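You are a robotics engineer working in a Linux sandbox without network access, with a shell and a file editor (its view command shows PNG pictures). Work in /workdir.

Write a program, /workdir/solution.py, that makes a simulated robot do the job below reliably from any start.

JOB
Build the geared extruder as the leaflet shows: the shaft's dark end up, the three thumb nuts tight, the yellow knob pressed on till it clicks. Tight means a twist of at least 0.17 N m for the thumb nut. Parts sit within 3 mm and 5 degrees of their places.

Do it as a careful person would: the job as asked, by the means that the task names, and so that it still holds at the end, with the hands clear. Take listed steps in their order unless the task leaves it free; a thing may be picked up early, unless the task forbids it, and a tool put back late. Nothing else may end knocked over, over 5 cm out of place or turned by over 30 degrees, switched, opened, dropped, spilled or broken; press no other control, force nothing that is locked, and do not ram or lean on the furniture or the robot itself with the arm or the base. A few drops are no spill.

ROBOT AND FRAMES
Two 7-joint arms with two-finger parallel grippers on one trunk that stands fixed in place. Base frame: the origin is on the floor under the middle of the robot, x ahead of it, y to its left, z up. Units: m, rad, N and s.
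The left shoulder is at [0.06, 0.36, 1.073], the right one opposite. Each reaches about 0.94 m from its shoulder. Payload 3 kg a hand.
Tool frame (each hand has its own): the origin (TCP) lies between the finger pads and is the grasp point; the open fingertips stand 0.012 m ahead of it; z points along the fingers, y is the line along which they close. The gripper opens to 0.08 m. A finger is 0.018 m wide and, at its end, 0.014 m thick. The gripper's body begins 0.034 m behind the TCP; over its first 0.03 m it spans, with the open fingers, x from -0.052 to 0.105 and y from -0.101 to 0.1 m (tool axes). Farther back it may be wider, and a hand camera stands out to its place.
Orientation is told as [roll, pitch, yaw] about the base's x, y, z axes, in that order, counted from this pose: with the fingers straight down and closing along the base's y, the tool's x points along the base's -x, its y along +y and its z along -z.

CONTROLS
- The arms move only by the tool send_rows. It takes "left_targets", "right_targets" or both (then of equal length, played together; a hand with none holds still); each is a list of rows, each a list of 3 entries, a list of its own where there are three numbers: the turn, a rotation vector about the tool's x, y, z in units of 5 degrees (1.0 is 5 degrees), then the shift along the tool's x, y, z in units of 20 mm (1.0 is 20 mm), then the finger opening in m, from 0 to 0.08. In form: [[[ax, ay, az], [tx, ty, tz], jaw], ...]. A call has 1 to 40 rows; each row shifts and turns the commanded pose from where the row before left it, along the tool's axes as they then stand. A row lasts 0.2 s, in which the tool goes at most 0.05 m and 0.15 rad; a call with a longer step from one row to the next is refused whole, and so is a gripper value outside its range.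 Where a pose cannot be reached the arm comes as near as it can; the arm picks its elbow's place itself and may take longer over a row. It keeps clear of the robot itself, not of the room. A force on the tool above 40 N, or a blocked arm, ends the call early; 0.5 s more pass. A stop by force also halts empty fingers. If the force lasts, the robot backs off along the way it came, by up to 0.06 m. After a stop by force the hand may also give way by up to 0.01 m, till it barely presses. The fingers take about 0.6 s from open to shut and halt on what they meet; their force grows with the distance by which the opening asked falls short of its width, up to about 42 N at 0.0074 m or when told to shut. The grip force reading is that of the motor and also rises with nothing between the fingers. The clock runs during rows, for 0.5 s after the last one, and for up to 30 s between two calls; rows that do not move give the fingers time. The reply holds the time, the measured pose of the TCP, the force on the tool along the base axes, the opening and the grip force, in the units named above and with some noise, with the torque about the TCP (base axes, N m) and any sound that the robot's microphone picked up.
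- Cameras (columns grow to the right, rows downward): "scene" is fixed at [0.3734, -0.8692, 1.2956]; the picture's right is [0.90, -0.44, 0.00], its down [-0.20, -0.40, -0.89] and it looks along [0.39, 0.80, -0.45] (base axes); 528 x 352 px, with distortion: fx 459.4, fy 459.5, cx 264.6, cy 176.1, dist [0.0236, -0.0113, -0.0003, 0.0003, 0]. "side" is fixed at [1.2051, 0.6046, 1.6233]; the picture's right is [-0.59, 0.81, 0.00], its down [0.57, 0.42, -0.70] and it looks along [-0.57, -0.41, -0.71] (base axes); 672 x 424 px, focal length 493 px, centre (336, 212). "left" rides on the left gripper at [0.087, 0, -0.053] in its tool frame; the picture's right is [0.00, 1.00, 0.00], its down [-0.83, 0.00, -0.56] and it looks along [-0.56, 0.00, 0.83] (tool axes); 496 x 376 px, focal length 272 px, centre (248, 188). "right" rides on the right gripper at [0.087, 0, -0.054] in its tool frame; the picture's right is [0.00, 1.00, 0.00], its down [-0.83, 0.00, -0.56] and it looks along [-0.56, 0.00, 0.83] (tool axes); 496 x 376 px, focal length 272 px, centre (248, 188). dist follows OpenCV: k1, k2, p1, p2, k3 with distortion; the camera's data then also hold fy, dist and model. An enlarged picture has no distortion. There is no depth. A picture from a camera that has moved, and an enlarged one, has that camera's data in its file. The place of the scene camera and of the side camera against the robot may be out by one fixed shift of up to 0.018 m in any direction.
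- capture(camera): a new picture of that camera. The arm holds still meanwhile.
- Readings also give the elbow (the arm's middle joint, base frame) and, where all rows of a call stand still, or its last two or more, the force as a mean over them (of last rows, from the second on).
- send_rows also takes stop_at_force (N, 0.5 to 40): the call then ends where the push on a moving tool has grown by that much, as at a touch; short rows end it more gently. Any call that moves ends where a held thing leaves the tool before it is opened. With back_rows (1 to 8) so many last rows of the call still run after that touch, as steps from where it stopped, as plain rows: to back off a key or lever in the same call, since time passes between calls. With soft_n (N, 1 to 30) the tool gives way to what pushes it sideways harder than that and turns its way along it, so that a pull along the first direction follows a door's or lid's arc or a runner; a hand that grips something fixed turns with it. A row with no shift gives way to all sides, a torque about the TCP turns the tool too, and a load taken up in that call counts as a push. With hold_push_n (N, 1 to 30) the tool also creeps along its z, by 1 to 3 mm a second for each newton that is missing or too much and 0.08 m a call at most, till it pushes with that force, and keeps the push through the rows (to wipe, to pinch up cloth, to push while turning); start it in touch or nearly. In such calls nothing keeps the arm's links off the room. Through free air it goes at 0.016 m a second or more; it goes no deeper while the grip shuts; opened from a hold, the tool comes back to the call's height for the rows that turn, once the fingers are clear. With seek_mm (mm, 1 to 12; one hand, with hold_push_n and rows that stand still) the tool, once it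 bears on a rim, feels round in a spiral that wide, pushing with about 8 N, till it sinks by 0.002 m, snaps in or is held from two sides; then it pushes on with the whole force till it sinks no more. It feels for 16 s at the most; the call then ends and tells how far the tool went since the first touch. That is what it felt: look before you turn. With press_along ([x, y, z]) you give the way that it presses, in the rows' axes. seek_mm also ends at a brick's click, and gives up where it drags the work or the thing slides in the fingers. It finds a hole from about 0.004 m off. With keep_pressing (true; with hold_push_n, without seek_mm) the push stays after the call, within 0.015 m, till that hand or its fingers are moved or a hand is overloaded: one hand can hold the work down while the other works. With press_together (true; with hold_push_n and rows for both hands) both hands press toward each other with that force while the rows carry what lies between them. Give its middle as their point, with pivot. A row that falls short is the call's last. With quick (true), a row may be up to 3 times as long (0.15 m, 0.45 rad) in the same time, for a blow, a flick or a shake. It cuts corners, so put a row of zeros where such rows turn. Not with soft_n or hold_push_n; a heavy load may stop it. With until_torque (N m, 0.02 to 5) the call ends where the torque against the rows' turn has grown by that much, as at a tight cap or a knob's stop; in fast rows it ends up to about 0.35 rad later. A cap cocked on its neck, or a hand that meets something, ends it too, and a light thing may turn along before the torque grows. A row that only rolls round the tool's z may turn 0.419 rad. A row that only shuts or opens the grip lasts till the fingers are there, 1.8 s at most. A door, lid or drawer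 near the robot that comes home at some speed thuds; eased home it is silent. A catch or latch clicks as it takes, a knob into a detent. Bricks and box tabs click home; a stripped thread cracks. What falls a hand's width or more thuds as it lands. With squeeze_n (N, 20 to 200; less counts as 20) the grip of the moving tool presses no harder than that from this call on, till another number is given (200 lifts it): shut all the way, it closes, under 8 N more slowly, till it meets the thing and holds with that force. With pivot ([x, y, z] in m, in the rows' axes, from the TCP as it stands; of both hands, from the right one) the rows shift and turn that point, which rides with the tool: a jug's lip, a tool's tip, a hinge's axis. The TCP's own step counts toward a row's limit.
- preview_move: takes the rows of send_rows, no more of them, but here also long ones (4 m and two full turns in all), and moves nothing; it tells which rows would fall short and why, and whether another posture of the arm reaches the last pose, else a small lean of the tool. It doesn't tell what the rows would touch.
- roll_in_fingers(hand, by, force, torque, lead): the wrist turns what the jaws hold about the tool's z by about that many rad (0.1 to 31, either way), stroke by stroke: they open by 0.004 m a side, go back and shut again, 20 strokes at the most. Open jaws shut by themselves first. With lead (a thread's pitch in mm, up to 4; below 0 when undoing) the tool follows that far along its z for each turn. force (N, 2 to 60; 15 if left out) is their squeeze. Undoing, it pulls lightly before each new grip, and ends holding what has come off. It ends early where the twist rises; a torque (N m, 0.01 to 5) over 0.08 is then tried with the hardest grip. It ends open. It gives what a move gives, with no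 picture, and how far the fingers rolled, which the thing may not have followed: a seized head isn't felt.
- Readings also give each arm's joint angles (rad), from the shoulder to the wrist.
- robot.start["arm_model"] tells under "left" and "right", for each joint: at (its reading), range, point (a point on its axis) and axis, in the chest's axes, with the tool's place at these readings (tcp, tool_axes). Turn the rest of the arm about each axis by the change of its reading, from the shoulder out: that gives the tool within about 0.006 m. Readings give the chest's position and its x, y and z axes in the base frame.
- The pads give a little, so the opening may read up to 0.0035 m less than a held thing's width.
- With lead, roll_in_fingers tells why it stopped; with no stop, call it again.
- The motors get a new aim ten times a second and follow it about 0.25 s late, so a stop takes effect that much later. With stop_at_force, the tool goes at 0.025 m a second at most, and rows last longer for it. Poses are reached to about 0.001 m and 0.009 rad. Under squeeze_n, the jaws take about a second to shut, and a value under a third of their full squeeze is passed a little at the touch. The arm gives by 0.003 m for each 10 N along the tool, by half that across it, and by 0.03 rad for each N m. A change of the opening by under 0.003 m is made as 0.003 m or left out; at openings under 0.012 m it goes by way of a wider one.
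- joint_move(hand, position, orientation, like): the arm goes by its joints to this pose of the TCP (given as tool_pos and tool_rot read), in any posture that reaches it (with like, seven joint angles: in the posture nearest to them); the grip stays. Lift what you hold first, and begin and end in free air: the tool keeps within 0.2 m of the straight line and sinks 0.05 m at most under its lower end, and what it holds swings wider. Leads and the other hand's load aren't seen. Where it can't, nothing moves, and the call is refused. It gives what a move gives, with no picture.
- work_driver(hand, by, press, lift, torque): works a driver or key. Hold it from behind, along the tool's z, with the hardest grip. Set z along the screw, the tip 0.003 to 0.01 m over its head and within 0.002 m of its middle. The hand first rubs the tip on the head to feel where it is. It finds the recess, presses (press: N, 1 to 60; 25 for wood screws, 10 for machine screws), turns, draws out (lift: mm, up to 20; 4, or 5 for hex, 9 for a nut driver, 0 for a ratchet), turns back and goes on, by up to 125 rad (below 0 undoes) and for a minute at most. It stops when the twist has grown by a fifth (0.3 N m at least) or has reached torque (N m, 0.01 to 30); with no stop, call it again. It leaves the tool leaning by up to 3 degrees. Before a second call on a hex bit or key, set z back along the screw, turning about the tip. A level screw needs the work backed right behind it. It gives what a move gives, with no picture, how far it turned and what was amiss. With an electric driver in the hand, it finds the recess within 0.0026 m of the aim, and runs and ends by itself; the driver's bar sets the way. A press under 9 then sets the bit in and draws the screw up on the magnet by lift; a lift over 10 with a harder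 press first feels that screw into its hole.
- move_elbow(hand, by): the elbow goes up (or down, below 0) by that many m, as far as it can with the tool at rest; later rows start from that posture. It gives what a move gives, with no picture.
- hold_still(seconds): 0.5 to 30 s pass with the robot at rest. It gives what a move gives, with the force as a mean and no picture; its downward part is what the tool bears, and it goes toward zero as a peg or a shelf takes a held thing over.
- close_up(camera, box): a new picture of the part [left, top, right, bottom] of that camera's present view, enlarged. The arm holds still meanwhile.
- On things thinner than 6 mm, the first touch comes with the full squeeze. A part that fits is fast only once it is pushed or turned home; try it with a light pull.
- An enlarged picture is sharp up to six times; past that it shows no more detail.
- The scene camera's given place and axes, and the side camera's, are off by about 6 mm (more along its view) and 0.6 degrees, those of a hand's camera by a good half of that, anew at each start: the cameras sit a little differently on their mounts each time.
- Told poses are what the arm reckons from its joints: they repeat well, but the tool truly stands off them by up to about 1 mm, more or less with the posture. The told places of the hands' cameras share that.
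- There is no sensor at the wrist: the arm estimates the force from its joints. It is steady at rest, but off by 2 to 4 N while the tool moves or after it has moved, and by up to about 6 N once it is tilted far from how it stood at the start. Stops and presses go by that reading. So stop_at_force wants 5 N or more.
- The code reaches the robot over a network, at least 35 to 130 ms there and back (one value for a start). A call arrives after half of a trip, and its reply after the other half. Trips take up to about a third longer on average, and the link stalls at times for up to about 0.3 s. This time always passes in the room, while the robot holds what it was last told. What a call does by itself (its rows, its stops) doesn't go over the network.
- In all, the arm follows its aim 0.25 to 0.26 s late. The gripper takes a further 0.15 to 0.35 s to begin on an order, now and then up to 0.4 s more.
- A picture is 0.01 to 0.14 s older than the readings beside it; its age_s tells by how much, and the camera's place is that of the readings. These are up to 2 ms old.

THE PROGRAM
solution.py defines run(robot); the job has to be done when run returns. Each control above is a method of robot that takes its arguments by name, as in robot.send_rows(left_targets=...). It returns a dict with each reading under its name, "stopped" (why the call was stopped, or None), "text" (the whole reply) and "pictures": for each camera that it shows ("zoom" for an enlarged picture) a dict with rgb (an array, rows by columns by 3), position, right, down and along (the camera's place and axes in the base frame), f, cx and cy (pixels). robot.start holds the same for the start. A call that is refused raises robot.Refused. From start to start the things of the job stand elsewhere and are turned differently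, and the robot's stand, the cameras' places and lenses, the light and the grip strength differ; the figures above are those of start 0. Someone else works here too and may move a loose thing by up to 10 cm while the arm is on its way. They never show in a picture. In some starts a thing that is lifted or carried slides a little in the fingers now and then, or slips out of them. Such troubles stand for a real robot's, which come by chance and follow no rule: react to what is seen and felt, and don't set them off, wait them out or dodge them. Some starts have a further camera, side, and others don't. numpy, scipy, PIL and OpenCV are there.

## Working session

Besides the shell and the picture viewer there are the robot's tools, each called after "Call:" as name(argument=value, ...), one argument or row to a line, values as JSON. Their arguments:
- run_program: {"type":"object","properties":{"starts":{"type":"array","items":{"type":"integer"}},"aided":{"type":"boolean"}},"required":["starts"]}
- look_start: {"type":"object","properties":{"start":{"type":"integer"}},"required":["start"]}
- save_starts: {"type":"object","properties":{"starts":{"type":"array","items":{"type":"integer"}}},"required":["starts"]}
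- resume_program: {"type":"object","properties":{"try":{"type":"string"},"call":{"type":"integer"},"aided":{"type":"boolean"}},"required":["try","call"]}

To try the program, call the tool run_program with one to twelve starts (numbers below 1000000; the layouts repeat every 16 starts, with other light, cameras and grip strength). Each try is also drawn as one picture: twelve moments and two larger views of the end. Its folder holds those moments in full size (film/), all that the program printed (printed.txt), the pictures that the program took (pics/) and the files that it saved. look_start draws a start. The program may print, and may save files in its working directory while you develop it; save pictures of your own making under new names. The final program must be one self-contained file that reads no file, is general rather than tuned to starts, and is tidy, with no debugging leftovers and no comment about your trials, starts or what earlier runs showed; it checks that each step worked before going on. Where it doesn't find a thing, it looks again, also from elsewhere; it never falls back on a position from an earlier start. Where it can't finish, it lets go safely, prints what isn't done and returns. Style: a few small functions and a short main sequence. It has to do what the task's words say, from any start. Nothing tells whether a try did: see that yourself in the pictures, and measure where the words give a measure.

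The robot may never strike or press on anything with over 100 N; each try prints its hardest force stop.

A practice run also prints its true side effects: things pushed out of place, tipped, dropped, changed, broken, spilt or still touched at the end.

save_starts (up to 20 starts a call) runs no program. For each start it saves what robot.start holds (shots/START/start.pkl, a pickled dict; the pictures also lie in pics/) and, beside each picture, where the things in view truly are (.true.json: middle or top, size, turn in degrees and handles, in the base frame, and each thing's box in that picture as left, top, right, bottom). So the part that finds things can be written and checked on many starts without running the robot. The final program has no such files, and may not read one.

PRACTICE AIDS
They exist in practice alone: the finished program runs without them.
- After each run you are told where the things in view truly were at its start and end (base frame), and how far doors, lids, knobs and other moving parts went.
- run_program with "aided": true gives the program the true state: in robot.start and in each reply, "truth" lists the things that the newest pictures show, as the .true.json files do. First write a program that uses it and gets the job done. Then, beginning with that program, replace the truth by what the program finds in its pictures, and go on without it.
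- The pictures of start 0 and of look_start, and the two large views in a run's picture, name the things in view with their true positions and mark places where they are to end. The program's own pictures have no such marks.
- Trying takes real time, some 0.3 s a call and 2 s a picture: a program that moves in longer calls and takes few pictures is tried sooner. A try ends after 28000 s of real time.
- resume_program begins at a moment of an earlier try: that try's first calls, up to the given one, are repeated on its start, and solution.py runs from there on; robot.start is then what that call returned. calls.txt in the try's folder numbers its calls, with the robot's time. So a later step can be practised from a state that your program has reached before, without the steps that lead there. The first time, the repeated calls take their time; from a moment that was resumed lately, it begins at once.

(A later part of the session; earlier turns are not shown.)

```bash
cd /workdir; sed -n 1,620p sol_new.py
```

```text
"""Builds the geared extruder in the order of the leaflet.

Each part has an edge model that is fitted to pictures of the hand cameras, which are first calibrated on the
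extruder's base. For every step a grasp is planned that suits both the part as it lies and its seat, if need be by way
of the table. The part is slid on by feel, pressed or screwed home, and looked at in its seat before the next step.

Poses are 4 x 4 matrices in m; the drawings of the kit and the seats are in mm. The main sequence is at the end.
"""
from collections import namedtuple
from contextlib import suppress
from copy import copy
from functools import cache, partial
from itertools import chain, islice, product, zip_longest

import cv2
import numpy as np
from numpy.linalg import inv, norm
from scipy.ndimage import gaussian_filter, maximum_filter
from scipy.optimize import least_squares
from scipy.spatial.transform import Rotation

# ---- Poses ----

MM = 1e-3
X, Y, Z = np.eye(3)


def unit(v):
    return v / (norm(v, axis=-1, keepdims=True) + 1e-12)


def pose(at=(0, 0, 0), turn=(0, 0, 0)):
    T = np.eye(4)
    turn = np.asarray(turn, float)
    T[:3, :3] = turn if turn.ndim == 2 else Rotation.from_rotvec(turn).as_matrix()
    T[:3, 3] = at
    return T


def apply(T, points):
    return points @ T[:3, :3].T + T[:3, 3]


def turn_of(T):
    return Rotation.from_matrix(T[:3, :3]).as_rotvec()


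def nudged(T, step):
    """The pose after a shift and a turn about its own origin; step holds both, in the outer frame."""
    return pose(T[:3, 3] + step[:3], Rotation.from_rotvec(step[3:]).as_matrix() @ T[:3, :3])


def gap_between(A, B):
    return np.r_[B[:3, 3] - A[:3, 3], turn_of(B @ inv(A))]


# ---- Solids and their edges ----

def ring(n=32, radii=(1,), phases=None):
    phases = np.arange(len(radii)) / len(radii) if phases is None else np.array(phases)
    a = 2 * np.pi * (np.arange(n)[:, None] + phases).ravel() / n
    return np.tile(radii, n)[:, None] * np.c_[np.cos(a), np.sin(a)]


def hull(*discs):
    points = np.vstack([ring(24) * r + (x, y) for x, y, r in discs]).astype(np.float32)
    return cv2.convexHull(points)[:, 0].astype(float)


FACETS = np.vstack([np.c_[ring(24), np.zeros(24)], Z, -Z])


def lathe(profile, outline=ring(), at=(0, 0, 0), turn=(0, 0, 0), solid=True):
    """A piece swept from (scale, height) pairs: its edges with their two face normals, and the planes that bound it."""
    T = pose(np.array(at) * MM, turn)
    local = np.array([np.c_[outline * r, np.full(len(outline), z)] for r, z in profile]) * MM
    V = apply(T, local)
    W = np.roll(V, -1, 1)
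    N = unit(np.cross(W[:-1] - V[1:], W[1:] - V[:-1]))
    edges = np.vstack([np.concatenate(e, -1).reshape(-1, 12) for e in (
        (V[1:-1], W[1:-1], N[:-1], N[1:]), (V[:-1], V[1:], np.roll(N, 1, 1), N))])
    normals = FACETS @ T[:3, :3].T
    planes = np.c_[normals, -(V.reshape(-1, 3) @ normals.T).max(0)]
    return edges[np.sum(edges[:, 6:9] * edges[:, 9:], 1) < 0.9999], planes if solid else None


def tube(r, z0, z1, bore=0, edge=0, lead=0, **place):
    mouth = [(0, z0)] if not bore else [(bore, (z0 + z1) / 2), (bore, z0 + lead), (bore + lead, z0)]
    half = mouth + [(r - edge, z0), (r, z0 + edge)]
    upper = [(a, z0 + z1 - z) for a, z in half[::-1]]
    return lathe(list(dict.fromkeys(half + upper[:-1])) + upper[-1:], **place)


def slab(outline, z0, z1, **place):
    middle = outline.mean(0)
    at = np.array(place.pop("at", (0, 0, 0))) + pose(turn=place.get("turn", (0, 0, 0)))[:3, :2] @ middle
    return lathe([(0, z0), (1, z0), (1, z1), (0, z1)], outline - middle, at, **place)


def box(x0, x1, y0, y1, z0, z1, **place):
    return slab(np.array([(x0, y0), (x1, y0), (x1, y1), (x0, y1)], float), z0, z1, **place)


def mark(r, z, side=1, **place):
    """A visible circle that has no body of its own."""
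    return lathe([(r + .01, z), (r, z), (r, z - .01 * side)][::side], solid=False, **place)


def depth_in(planes, points):
    return -(planes[..., :3] @ points.T + planes[..., 3:]).max(1)


def cloud_of(pieces, pitch=5 * MM):
    """Surface points for clearance checks."""
    points = []
    for edges, planes in pieces:
        if planes is not None:
            low, high = edges[:, :3].min(0), edges[:, :3].max(0)
            count = int(norm(edges[:, 3:6] - edges[:, :3], axis=1).max() / (pitch / 3)) + 2
            top = np.mgrid[low[0]:high[0]:pitch, low[1]:high[1]:pitch, high[2] - 1e-5:high[2]:1].reshape(3, -1).T
            points += [np.linspace(edges[:, :3], edges[:, 3:6], count).reshape(-1, 3), top[depth_in(planes[None], top)[0] > 0]]
    points = np.vstack(points)
    points = points[np.argsort(-points[:, 2] - norm(points[:, :2], axis=1) / 2)]
    return points[np.unique(np.floor(points / (pitch / 2)), axis=0, return_index=True)[1]]


def shape_of(*pieces, spacing=1.0):
    """Points along those edges of the pieces that still show once the pieces are united."""
    rows = []
    for edges, own in pieces:
        a, b = edges[:, :3], edges[:, 3:6]
        length = norm(b - a, axis=1)
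        count = np.ceil(length / (spacing * MM)).astype(int)
        k = np.repeat(np.arange(len(a)), count)
        share = (np.arange(len(k)) - (np.cumsum(count) - count)[k] + .5) / count[k]
        p, n1, n2 = a[k] + (b - a)[k] * share[:, None], edges[k, 6:9], edges[k, 9:]
        keep = np.ones(len(k), bool)
        others = np.array([q for _, q in pieces if q is not None and q is not own])
        if own is not None and len(others):
            u, v, w = ((depth_in(others, p + .2 * MM * unit(d)) > 0).any(0) for d in (n1 - n2, n2 - n1, n1 + n2))
            keep = np.where(np.sum(n1 * n2, 1) > .8, ~w, (w == (u | v)) & ~(u & v))
        rows.append(np.c_[p, unit(b - a)[k], n1, n2, length[k] / count[k] / MM][keep])
    return Shape(np.vstack(rows), np.array([p for _, p in pieces if p is not None]))


def joined(members):
    rows = [np.c_[apply(T, s.points), s.tangents @ T[:3, :3].T, s.n1 @ T[:3, :3].T, s.n2 @ T[:3, :3].T, s.weights] for s, T in members]
    return Shape(np.vstack(rows), np.vstack([s.planes @ inv(T) for s, T in members]))


class Shape:
    def __init__(self, rows, planes):
        self.planes = planes
        self.points, self.tangents, self.n1, self.n2 = np.split(rows[:, :12], 4, 1)
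        self.weights = rows[:, 12]
        self.sharp = np.sum(self.n1 * self.n2, 1) < .8
        self.middle = (self.points.min(0) + self.points.max(0)) / 2
        self.radius = norm(self.points - self.middle, axis=1).max()

    def hides(self, points, eye, grow):
        """Which points have their line of sight blocked by this solid."""
        start = (self.planes[..., :3] @ points.T + self.planes[..., 3:] - grow).astype(np.float32)
        end = (self.planes[..., :3] @ eye + self.planes[..., 3] - grow).astype(np.float32)[..., None]
        t = start / (start - end + 1e-12)
        enter = np.where(start > 0, np.where(end > 0, 2, t), 0).max(1)
        leave = np.where(end > 0, t, 1).min(1)
        return (enter < leave).any(0)

    def seen_from(self, eye):
        """Indices of the visible silhouette and crease points."""
        ray = eye - self.points
        f1, f2 = np.sum(ray * self.n1, 1) > 0, np.sum(ray * self.n2, 1) > 0
        k = np.flatnonzero((f1 != f2) | (self.sharp & f1))
        return k[~self.hides(self.points[k], eye, -.9 * MM)]


# ---- Fitting solids to pictures ----

def distinct(pixels):
    pixels = np.rint(pixels).astype(np.int32)
    _, first, back = np.unique(pixels @ (1, 2 ** 20), return_index=True, return_inverse=True)
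    return pixels[first], back


class View:
    """A picture together with its camera's pose."""

    def __init__(self, picture, T):
        self.rgb, self.T, self.f = picture["rgb"], T, picture["f"]
        self.centre = np.array([picture["cx"], picture["cy"]]) - .5
        self.log = cv2.GaussianBlur(np.log(self.rgb.astype(np.float32) + 20), (0, 0), .8)
        self.blockers, self.grains = [], {}

    def shift(self, T):
        self.T, self.blockers = T @ self.T, [(shape, T @ S) for shape, S in self.blockers]

    def tinted(self, likeness):
        view = copy(self)
        view.log, view.grains = np.sqrt(likeness(self.log), dtype=np.float32)[..., None] * np.float32((.3, .3, .3)), {}
        return view

    def project(self, points):
        q = apply(inv(self.T), points)
        return self.centre + self.f * q[..., :2] / np.maximum(q[..., 2:], MM)

    def holds(self, uv, margin=3):
        return np.all((uv >= margin) & (uv < np.array(self.rgb.shape[1::-1]) - 1 - margin), -1)

    def outline(self, shape, T, others=()):
        eye = self.T[:3, 3]
        k = shape.seen_from(apply(inv(T), eye))
        k = k[self.holds(self.project(apply(T, shape.points[k])))]
        for other, S in [*(b for b in self.blockers if b[0] is not shape), *others]:
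            k = k[~other.hides(apply(inv(S) @ T, shape.points[k]), apply(inv(S), eye), .4 * MM)]
        points = apply(T, shape.points[k])
        uv = self.project(points)
        along = self.project(points + MM * shape.tangents[k] @ T[:3, :3].T) - uv
        return k, uv, unit(along), shape.weights[k] * norm(along, axis=1) * norm(points - eye, axis=1) / (self.f * MM)

    def colours(self, shape, T):
        eye, middle = self.T[:3, 3], apply(T, shape.middle)
        behind = middle + shape.radius * (unit(middle - eye) + grid((1, 1, 0), .08) @ self.T[:3, :3].T)
        uv = self.project(behind)
        u, v = np.rint(uv[shape.hides(apply(inv(T), behind), apply(inv(T), eye), -.7 * MM) & self.holds(uv)]).astype(int).T
        return self.log[v, u]

    def grain(self, shrink):
        """The direction of the picture's edges as a complex number of twice their angle."""
        if shrink not in self.grains:
            small = cv2.blur(self.log, (shrink | 1, shrink | 1))[::shrink, ::shrink]
            small = cv2.GaussianBlur(small, (0, 0), .7)
            slope = (cv2.Sobel(small, -1, 1, 0) + 1j * cv2.Sobel(small, -1, 0, 1)) / 8
            self.grains[shrink] = np.pad((slope ** 2).sum(2) / ((abs(slope) ** 2).sum(2) + .04 ** 2), 1).astype(np.complex64)
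        return self.grains[shrink]

    def match(self, shape, T, shifts, blur, others=()):
        """How well the outline runs with the picture's edges at each shift, and the outline's length."""
        _, uv, along, weight = self.outline(shape, T, others)
        middle = apply(T, shape.middle)
        shrink = max(1, round(blur * self.f / norm(middle - self.T[:3, 3])))
        grain = self.grain(shrink)
        cells, cell = distinct(uv / shrink)
        moves, move = distinct((self.project(middle + shifts) - self.project(middle)) / shrink)
        template = np.zeros(len(cells), np.complex64)
        np.add.at(template, cell, weight * (along @ (1, -1j)) ** 2)
        column, row = ((moves[:, k, None] + cells[:, k] + 1).clip(0, grain.shape[1 - k] - 1) for k in range(2))
        return -(grain.take(row * grain.shape[1] + column) @ template).real[move], weight.sum()

    def edges_across(self, uv, along, reach):
        """Offsets and strengths of the picture's edges beside each point of an outline."""
        across = np.c_[-along[:, 1], along[:, 0]]
        s = np.arange(-reach - 4, reach + 5)
        line = uv[:, None] + s[:, None] * across[:, None]
        grids = [(line + t * along[:, None]).astype(np.float32) for t in (-2, 0, 2)]
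        strip = sum(cv2.remap(self.log, g, None, cv2.INTER_LINEAR, borderMode=cv2.BORDER_REPLICATE) for g in grids) / 3
        g = norm(strip[:, 2:] - strip[:, :-2], axis=2)
        left, mid, right = g[:, 2:-4], g[:, 3:-3], g[:, 4:-2]
        peak = (mid > left) & (mid >= right)
        offset = s[4:-4] + np.where(peak, .5 * (right - left) / (2 * mid - left - right + 1e-9), 0)
        height = mid - np.minimum(g[:, :-6], g[:, 6:])
        return across, offset, peak * height ** 2 / (height ** 2 + .055 ** 2) * (height > .025)


def normal_terms(view, shape, T, blur, others=()):
    """One view's least-squares terms, and how much of the outline is backed in its weakest direction."""
    k, uv, along, weight = view.outline(shape, T, others)
    if len(k) < 5:
        return np.zeros((0, 7)), np.zeros(0), np.zeros(0), 0, 0
    points = apply(T, shape.points[k])
    q = apply(inv(view.T), points)
    scale = view.f / q[:, 2]
    sigma = max(1., blur * np.median(scale))
    across, offset, strength = view.edges_across(uv, along, int(2.5 * sigma + 1))
    share = strength * np.exp(-.5 * (offset / sigma) ** 2)
    mass = share.sum(1)
    miss = (share * offset).sum(1) / (mass + 1e-9) / scale
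    normal = np.c_[across, -np.sum(across * q[:, :2], 1) / q[:, 2]] @ view.T[:3, :3].T
    swelling = np.sum(normal * (points - apply(T, shape.middle)), 1) / shape.radius
    J = np.c_[normal, np.cross(points - T[:3, 3], normal), swelling]
    w = weight * mass / (mass + .3) / (sigma / scale + .3 * MM) ** 2
    facing = weight * (across @ ring(12)[:6].T).T ** 4
    weakest = np.min(facing @ share.max(1) / (facing.sum(1) + 1e-9))
    return J, miss, w, weakest * weight.sum(), weight.sum()


def fit(views, shape, T, spread, blurs, others=(), anchor=None):
    """Refine a pose from coarse to fine. Returns it with the share of its outline that the pictures bear out."""
    prior = T if anchor is None else pose(anchor, T[:3, :3])
    for blur in blurs:
        gap = np.r_[gap_between(T, prior), 0]
        A = np.diag(np.maximum(np.r_[np.repeat(spread, 6 // len(spread)), .15 * MM], abs(gap) / 2) ** -2.)
        b, found, total = A @ gap, 0, 0
        for view in views:
            J, miss, w, hit, length = normal_terms(view, shape, T, blur * MM, others)
            A, b = A + J.T @ (J * w[:, None]), b + J.T @ (w * miss)
            found, total = found + hit, total + length
        T = nudged(T, np.linalg.solve(A, b)[:6])
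    return T, found / (total + 1e-9)


def grid(reach, step):
    axes = [np.arange(-int(r / step), int(r / step) + 1) * step for r in reach]
    return np.stack(np.meshgrid(*axes), -1).reshape(-1, 3)


def ranked(views, shape, guesses, reach, blur, others=()):
    """Each guess at its best shift with its score, the best first."""
    shifts, found = grid(reach, blur), []
    for T in guesses:
        hits, length = map(sum, zip(*(view.match(shape, T, shifts, blur, others) for view in views)))
        found.append((hits.max() / np.sqrt(length + 10), pose(shifts[hits.argmax()]) @ T))
    return sorted(found, key=lambda item: -item[0])


# ---- Arms ----

UPPER_ARM, FOREARM, FOREARM_BEND, WRIST_OFFSET, WRIST_HEIGHT = .3266, .3928, .2116, .088, .207
FINGERS_DOWN = np.diag([-1., 1., -1., 1.])
FINGERTIP, LAST_RESORT = 12.4 * MM, 40
STILL = [[0, 0, 0], [0, 0, 0]]
FINGER = [(9, 14.2, -6.5, 12.4), (9.5, 17.5, -12, -6.5), (10, 21.5, -18, -12), (11, 27, -34, -18)]
BODY = [(-17.5, 17.5, -102, 102, -55, -33.8), (-30, 30, -102, 102, -110, -55), (-52, -28, -18, 18, -85, -44.5),
        (0, 70, -17, 17, -110, -60), (70, 112, -22, 22, -90, -50), (-55, 55, -55, 55, -260, -105)]
Posture = namedtuple("Posture", "stretch roll bend spin")
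< truncated lines 325-351 >
...(tools, jaw, points, enough=.01):
    """The least gap between the hand and the points, for each tool pose."""
    lowest = (tools[:, 2, :3] @ hand_corners(jaw).T + tools[:, 2, 3:]).min()
    points = points[points[:, 2] > lowest - enough].astype(np.float32)
    back = inv(tools).astype(np.float32)
    x, y, z = (back[:, k, :3] @ points.T + back[:, k, 3:] for k in range(3))
    y, gap = abs(y), np.full(len(tools), enough)
    for (x0, x1), (y0, y1), (z0, z1) in hand_boxes(jaw).tolist():
        outside = np.maximum(np.maximum(abs(x - (x0 + x1) / 2) - (x1 - x0) / 2, abs(y - (y0 + y1) / 2) - (y1 - y0) / 2),
                             abs(z - (z0 + z1) / 2) - (z1 - z0) / 2)
        gap = np.minimum(gap, outside.min(1, initial=enough))
    return gap


class Arm:
    def __init__(self, robot, name):
        self.robot, self.name, self.reading = robot, name, robot.start
        self.side = 1 if name == "left" else -1
        self.shoulder = np.add(robot.start["chest position"], robot.start["arm_model"][name]["point"][0])
        self.jaw = float(min(.08, self.width))
        self.lens = robot.start["pictures"][name]
        self.mount = inv(self.tool) @ camera_pose(self.lens)
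        self.trim, self.aim, self.clicks = np.eye(4), self.tool, 0

    @property
    def tool(self):
        turn = Rotation.from_euler("xyz", self.reading[self.name + "_tool_rot"]).as_matrix()
        return pose(self.reading[self.name + "_tool_pos"], turn) @ FINGERS_DOWN

    @property
    def width(self):
        return self.reading[self.name + "_width"]

    @property
    def is_twisted(self):
        joints = self.reading[self.name + "_joint angles"]
        return abs(joints[2]) > (1.2 if self.jaw else 1.7) or joints[3] < .46 or abs(joints[6] - self.posture(self.tool).spin) > 1.5

    def call(self, control, **args):
        try:
            reply = getattr(self.robot, control)(**args)
        except self.robot.Refused as refusal:
            raise Trouble(refusal) from refusal
        if self.name + "_tool_pos" in reply:
            self.reading = reply
        self.clicks += any("heard" in line and ("snap" in line or "click" in line) for line in reply["text"].splitlines())
        return reply

    def wrist(self, at, axis):
        centre = at - WRIST_HEIGHT * axis
        forearm = centre - self.shoulder
        for _ in range(4):
            back = unit(dot(forearm, axis) * axis - forearm)
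            span = centre + WRIST_OFFSET * back - self.shoulder
            d = norm(span, axis=-1, keepdims=True)
            dip = np.arccos(np.clip((d * d + FOREARM ** 2 - UPPER_ARM ** 2) / (2 * d * FOREARM), -1, 1)) + FOREARM_BEND
            forearm = np.cos(dip) * span / d + np.sin(dip) * unit(dot(span / d, Z) * span / d - Z)
        return forearm, back, d

    def posture(self, T):
        """Distance from shoulder to wrist, and the three wrist angles, with the elbow up."""
        x, y, axis, at = np.moveaxis(T[..., :3, :], -1, 0)
        forearm, back, stretch = self.wrist(at, axis)
        across = unit(np.cross(Z, forearm))
        roll = np.arctan2(dot(axis, across), dot(axis, np.cross(across, forearm)))
        bend = np.arctan2(-dot(forearm, back), dot(forearm, axis))
        spin = (self.side * np.arctan2(dot(back, y), dot(back, x)) + 3.93) % (2 * np.pi) - 3.93
        return Posture(*np.array([stretch, roll, bend, spin])[..., 0])

    def strain(self, T):
        """Cost of coming near the arm's limits; infinite beyond them."""
        stretch, roll, bend, spin = self.posture(T)
        over = np.array([(stretch - .68) / .034, (abs(roll) - 1.3) / 1.1, (.55 - bend) / .27, (abs(spin + .785) - 2.1) / .4]).clip(0)
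        return (over ** 2).sum(0) + np.select([over.max(0) < 1, over.max(0) < 1.05], [0, LAST_RESORT], np.inf)

    def within_reach(self, T, stretch=.716):
        """The pose drawn back so far that it does not pull the elbow straight."""
        return pose(min(0, stretch - self.posture(T).stretch) * unit((T[:3, 3] - self.shoulder) * (1, 1, 0))) @ T

    def posed(self, at, axis, spin):
        back = self.wrist(np.asarray(at, float), axis)[1]
        return pose(at, np.c_[back, np.cross(axis, back), axis]) @ pose(turn=-self.side * spin * Z)

    def path(self, A, B, step):
        """Poses from A to B; wide turns follow the wrist's joints so that these stay in range."""
        start, end = (np.array([T[:3, 3], self.wrist(T[:3, 3], T[:3, 2])[0], self.posture(T)[1:]]) for T in (A, B))
        gap, swing = gap_between(A, B), (end - start)[2]
        straight = max(norm(gap[3:]), abs(swing[0])) < .5
        count = max(norm(gap[:3]) / step, norm(gap[3:] if straight else swing) / min(.4, 5 * step))
        shares = np.linspace(0, 1, int(count) + 2)[1:]
        if straight:
            return [nudged(A, s * gap) for s in shares]
        poses = []
        for at, forearm, (roll, bend, spin) in start + shares[:-1, None, None] * (end - start):
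            wrist = pose(turn=roll * unit(forearm)) @ pose(turn=bend * unit(np.cross(Z, forearm)))
            poses.append(self.posed(at, apply(wrist, unit(forearm)), spin))
        return poses + [B]

    def rows(self, poses, stretch=1):
        rows = []
        for T in poses:
            step = gap_between(self.aim, self.within_reach(T))
            count = int(max(norm(step[:3]) / .048, norm(step[3:]) / .145) / stretch) + 1
            for _ in range(count):
                shift, turn = step.reshape(2, 3) @ self.aim[:3, :3] / count
                rows.append([(turn / np.radians(5)).tolist(), (shift / .02).tolist(), self.jaw])
                self.aim = nudged(self.aim, step / count)
        return rows

    def send(self, rows, steer=True, **options):
        for k in range(0, len(rows), 40):
            stopped = self.call("send_rows", **{self.name + "_targets": rows[k:k + 40]}, **options)["stopped"]
            if stopped:
                break
        error = gap_between(self.aim, self.tool)
        astray = "hold_push_n" in options or norm(error[:3]) > .002 or norm(error[3:]) > .02
        self.aim = nudged(self.aim, error * (1 if stopped or astray and steer else .4 * steer * any(row[:2] != STILL for row in rows)))
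        return stopped

    def move(self, *goals, step=.04, **options):
        ends = [self.aim, *goals]
        return self.send(self.rows([T for A, B in zip(ends, goals) for T in self.path(A, B, step)]), **options)

    def press(self, force, poses=None):
        down = (-self.aim[2, :3]).tolist()
        return self.send(self.rows(poses or [self.aim] * 3), hold_push_n=force, press_along=down)

    def braced(self, T, force):
        """The pose led against the way the arm gives under a downward push."""
        outward = unit((T[:3, 3] - self.shoulder) * (1, 1, 0))
        return nudged(T, force * np.r_[-.09 * MM * outward, .0004 * np.cross(Z, outward)])

    def shove(self, force, free=0):
        """Push down until the force is reached."""
        depths = np.arange(2 * MM, free + .03, 2 * MM)
        poses = [self.braced(pose(-d * Z) @ self.aim, np.clip((d - free) / (.3 * MM), 0, force + 8)) for d in depths]
        return self.send(self.rows(poses), stop_at_force=force)

    def wait(self, rows=2, **options):
        return self.send([STILL + [self.jaw]] * rows, **options)

    def grip(self, jaw, **options):
        self.jaw = float(np.clip(jaw, 0, .08))
        return self.wait(1, **options)

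    def untwist(self, T):
        """Regain the elbow-up posture."""
        turn = Rotation.from_matrix((T @ FINGERS_DOWN)[:3, :3]).as_euler("xyz")
        like = [0, .3, 0, 1.9, 0, 1, float(self.posture(T).spin)]
        with suppress(Trouble):
            self.call("joint_move", hand=self.name, position=T[:3, 3].tolist(), orientation=turn.tolist(), like=like)
            self.aim = self.tool

    def picture(self, points):
        """A close-up that frames the points."""
        height, width = self.lens["rgb"].shape[:2]
        size = np.array([width, height])
        uv = View(self.lens, self.tool @ self.mount @ self.trim).project(points)
        half = size / 2 * np.clip((np.ptp(uv, axis=0) / size).max(), 1 / 6, 1)
        middle = np.clip((uv.min(0) + uv.max(0)) / 2, half, size - half)
        box = [int(round(v)) for v in (*(middle - half), *(middle + half))]
        return self.call("close_up", camera=self.name, box=box)["pictures"]["zoom"]


# ---- The kit, in mm; seats and fixtures are told from the middle of the base's bearing pocket ----

POSTS = [(24, 28), (24, -28), (-62, 0)]
POST_TOP, SHAFT_TOP, BOARD_TOP, TABLE_TOP = 52.7, 56, -49, -58
Grip = namedtuple("Grip", "x y bottom top width heading")


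def rotations(count):
    return np.array([pose(turn=2 * np.pi * k / count * Z) for k in range(count)])


class Kind:
    """A sort of part: its solid, colour, symmetry, the places to grip it and the ways it can lie."""

    def __init__(self, name, tint, *pieces, grips=(), count=1, spins=48, reversible=False, mirrors=False):
        self.name, self.tint, self.count = name, np.array(tint), count
        self.tint_spread = (.24 if mirrors else .13, .13 + .15 * tint[1], .4)
        self.shape, self.grips = shape_of(*pieces), [Grip(*grip) for grip in grips]
        self.spins, self.reversible = rotations(spins), reversible
        self.phases = rotations(4 * spins)[:4 if 1 < spins < 48 else 1]
        self.height = self.shape.points[:, 2].max()
        self.cloud = cloud_of(pieces)
        if len(self.phases) > 1:
            rim = pieces[0][0][:, :3] / MM
            pieces = tube(norm(rim[:, :2], axis=1).mean(), rim[:, 2].min(), rim[:, 2].max()), *pieces[1:]
        self.rough = shape_of(*pieces, spacing=2)
        leans = np.radians(range(0, 91 if reversible else 181 if spins > 1 else 360, 15))
        self.attitudes = np.vstack([rotations(max(1, round(24 * np.sin(a))) if spins > 1 else 24) @ self.resting(pose(turn=a * Y))
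                                    for a in leans])
        askew = product(np.radians((16, -16, 34, -34, 55, -55, 78, -78)), np.radians(range(0, 360, 20))) if spins == 1 else ()
        self.tumbles = np.vstack([self.attitudes, *[rotations(round(20 * np.cos(a)))
                                                    @ self.resting(pose(turn=a * X) @ pose(turn=b * Y)) for a, b in askew]])
        foot = norm(self.shape.points[self.shape.points[:, 2] < .3 * MM, :2], axis=1).max() if spins > 1 else 0
        self.tipping = np.arctan(foot / (.6 * self.height))

    def resting(self, T):
        """The pose shifted so that the part rests on the origin."""
        return pose(-np.r_[apply(T, self.shape.middle)[:2], apply(T, self.shape.points)[:, 2].min()]) @ T

    def likeness(self, colours):
        tint = colours @ np.array([[1, 0, 0], [-1, 1, 1], [0, -1, 0]], np.float32)
        return np.exp(-.5 * np.sum(((tint - self.tint) / self.tint_spread) ** 2, -1))


def lobed(n, r, depth):
    return ring(n, r - depth * np.sin(np.pi * np.arange(0, 48, n) / 48) ** 2)


def toothed(n, tip, root):
    return ring(n, (root, tip, tip, root), (-.32, -.1, .1, .32))


def stud(r, z0, z1, edge, at):
    return lathe([(0, z0), (r, z0), (r, z1 - edge), (r - edge, z1), (0, z1)], ring(16), at=(*at, 0))


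def cover_arm(x, y):
    return (slab(hull((3, 0, 9), (np.hypot(x, y), 0, 9)), 0, 9, turn=np.arctan2(y, x) * Z),
            mark(3.3, 9, at=(x, y, 0)), mark(3.3, 0, -1, at=(x, y, 0)))


def idler_end(side):
    outlet = dict(at=(-16, 0, 22.6), turn=-side * np.pi / 2 * X)
    return (tube(6.95, 0, 36.6, 3.3, lead=.8, at=(0, 28 * side, 0)), box(-20.9, -3, 28 * side - 4.9, 28 * side + 4.9, 17, 27.6),
            slab(ring(6, phases=[.5]) * 4.2, 32.9, 37.1, **outlet), tube(2.75, 37.1, 39.9, **outlet))


BASE = Kind("base", (-.62, 0, 4.9), slab(hull(*[(x, y, 10) for x, y in POSTS], (-57, 22, 0), (-57, -22, 0)), -9, 0), mark(11.2, 0),
            *[stud(2.8, 0, POST_TOP, 1, at) for at in POSTS], tube(5.1, 0, 1, at=(-35, 0, 0)), stud(2.5, 1, 21, .8, (-35, 0)), spins=1)
BEARING = Kind("bearing", (.35, .11, 4.5), tube(11, 0, 7, 4.15, .25, .6), mark(5.8, 7), mark(9.3, 7),
               mark(5.8, 0, -1), mark(9.3, 0, -1), grips=[(0, 0, 0, 7, 22, 0)], count=3, reversible=True)
SHAFT = Kind("shaft", (.03, .14, 4.2), tube(3.9, 0, 62, edge=.9), mark(3.92, 54),
             grips=[(0, 0, 30, 62, 7.8, 0), (0, 0, 0, 32, 7.8, 0)], mirrors=True)
GEAR = Kind("large gear", (.58, .56, 4.6), slab(toothed(35, 27.4, 24.5), 0, 8.2), tube(9.8, 8.2, 16, 4.1, lead=.8),
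            grips=[(0, 0, 8.2, 16, 19.6, 0), (0, 0, 0, 8.2, 54.6, 0)], spins=35)
PINION = Kind("pinion", (.19, .88, 4.6), slab(toothed(11, 9.7, 6.9), 0, 8.2), tube(7, 8.2, 18, 2.7, lead=.7),
              grips=[(0, 0, 8.2, 18, 14, a) for a in np.arange(6) * 60 / 11], spins=11)
ROLLER = Kind("brass roller", (.24, .7, 4.4), tube(7, 0, 11, 4.15, lead=.9), grips=[(0, 0, 0, 11, 14, 0)], reversible=True)
SLEEVE = Kind("nylon sleeve", (.08, .12, 4.8), tube(7, 0, 8, 4.1, lead=.9), grips=[(0, 0, 0, 8, 14, 0)], reversible=True)
SPACER = Kind("long spacer", (.05, .13, 4.6), tube(7, 0, 36.6, 3.3, lead=.8),
              grips=[(0, 0, 0, 36.6, 14, 0)], reversible=True, mirrors=True)
IDLER = Kind("idler bridge", (.55, .5, 4.55), box(-6.9, 6, -23, 23, 12, 16.6), tube(6, 16.6, 18.4, at=(-4.3, 0, 0)),
             stud(3.9, 18.4, 27.9, 1, (-4.3, 0)), *idler_end(1), *idler_end(-1), spins=1,
             grips=[(0, 0, 0, 36.6, 69.9, a) for a in (0, 180)] + [(0, y, 0, 36.6, 13.9, a) for y in (28, -28) for a in range(0, 360, 30)])
HUB = tube(17, 0, 9), mark(11.2, 9), mark(6.2, 0, -1)
COVER_HUB = shape_of(*HUB)
COVER = Kind("cover", (-.62, 0, 4.95), *HUB, *[piece for at in POSTS for piece in cover_arm(*at)], spins=1,
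             grips=[(*unit(np.array(at)) * 31, 0, 9, 18, np.degrees(np.arctan2(at[1], at[0])) + a) for at in POSTS for a in (0, 180)])
NUT = Kind("thumb nut", (.05, .08, 3.95), slab(lobed(12, 12, 1), 4.9, 13.9), tube(6.9, 0, 4.9), mark(4.6, 13.9),
           grips=[(0, 0, 4.9, 13.9, 23.4, 15)], count=3, spins=12)
KNOB = Kind("knob", (.18, .92, 4.95), slab(lobed(8, 13.55, 1.95), 8, 17), tube(8, 0, 8), grips=[(0, 0, 8, 17, 25.2, 22.5)], spins=8)
KINDS = [COVER, GEAR, IDLER, KNOB, BEARING, NUT, PINION, ROLLER, SLEEVE, SHAFT, SPACER]

HOLDERS = [(-140, -50, 7, 6), (-200, -50, 7, 6), (-260, -50, 7, 6), (-320, -50, 10, 16), (-310, 60, 6, 6), (-310, 5, 6, 6),
           (-225, 25, 12, 6), (-145, 15, 6, 6), (110, 18, 3, 8), (110, -38, 3, 8), (175, -50, 3, 8)]
BOARD = box(-362, 338, -106, 124, TABLE_TOP, BOARD_TOP)
JIG = [BOARD, box(-57, -13, -22, 22, BOARD_TOP, -9),
       box(171, 180, 26, 54, BOARD_TOP, BOARD_TOP + 10), box(243, 253, 5, 75, BOARD_TOP, BOARD_TOP + 10),
       *[tube(r, BOARD_TOP, BOARD_TOP + h, at=(x, y, 0)) for x, y, r, h in HOLDERS],
       *[tube(3, BOARD_TOP, BOARD_TOP + 12, at=(x, y, 0)) for x, y, _, _ in HOLDERS],
       *[tube(6, BOARD_TOP, -9, at=(*at, 0)) for at in POSTS[:2]]]
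JIG_CLOUD, FIXTURES = cloud_of(JIG), [shape_of(piece, spacing=50) for piece in JIG[1:]]


# ---- Grasp planning ----
```

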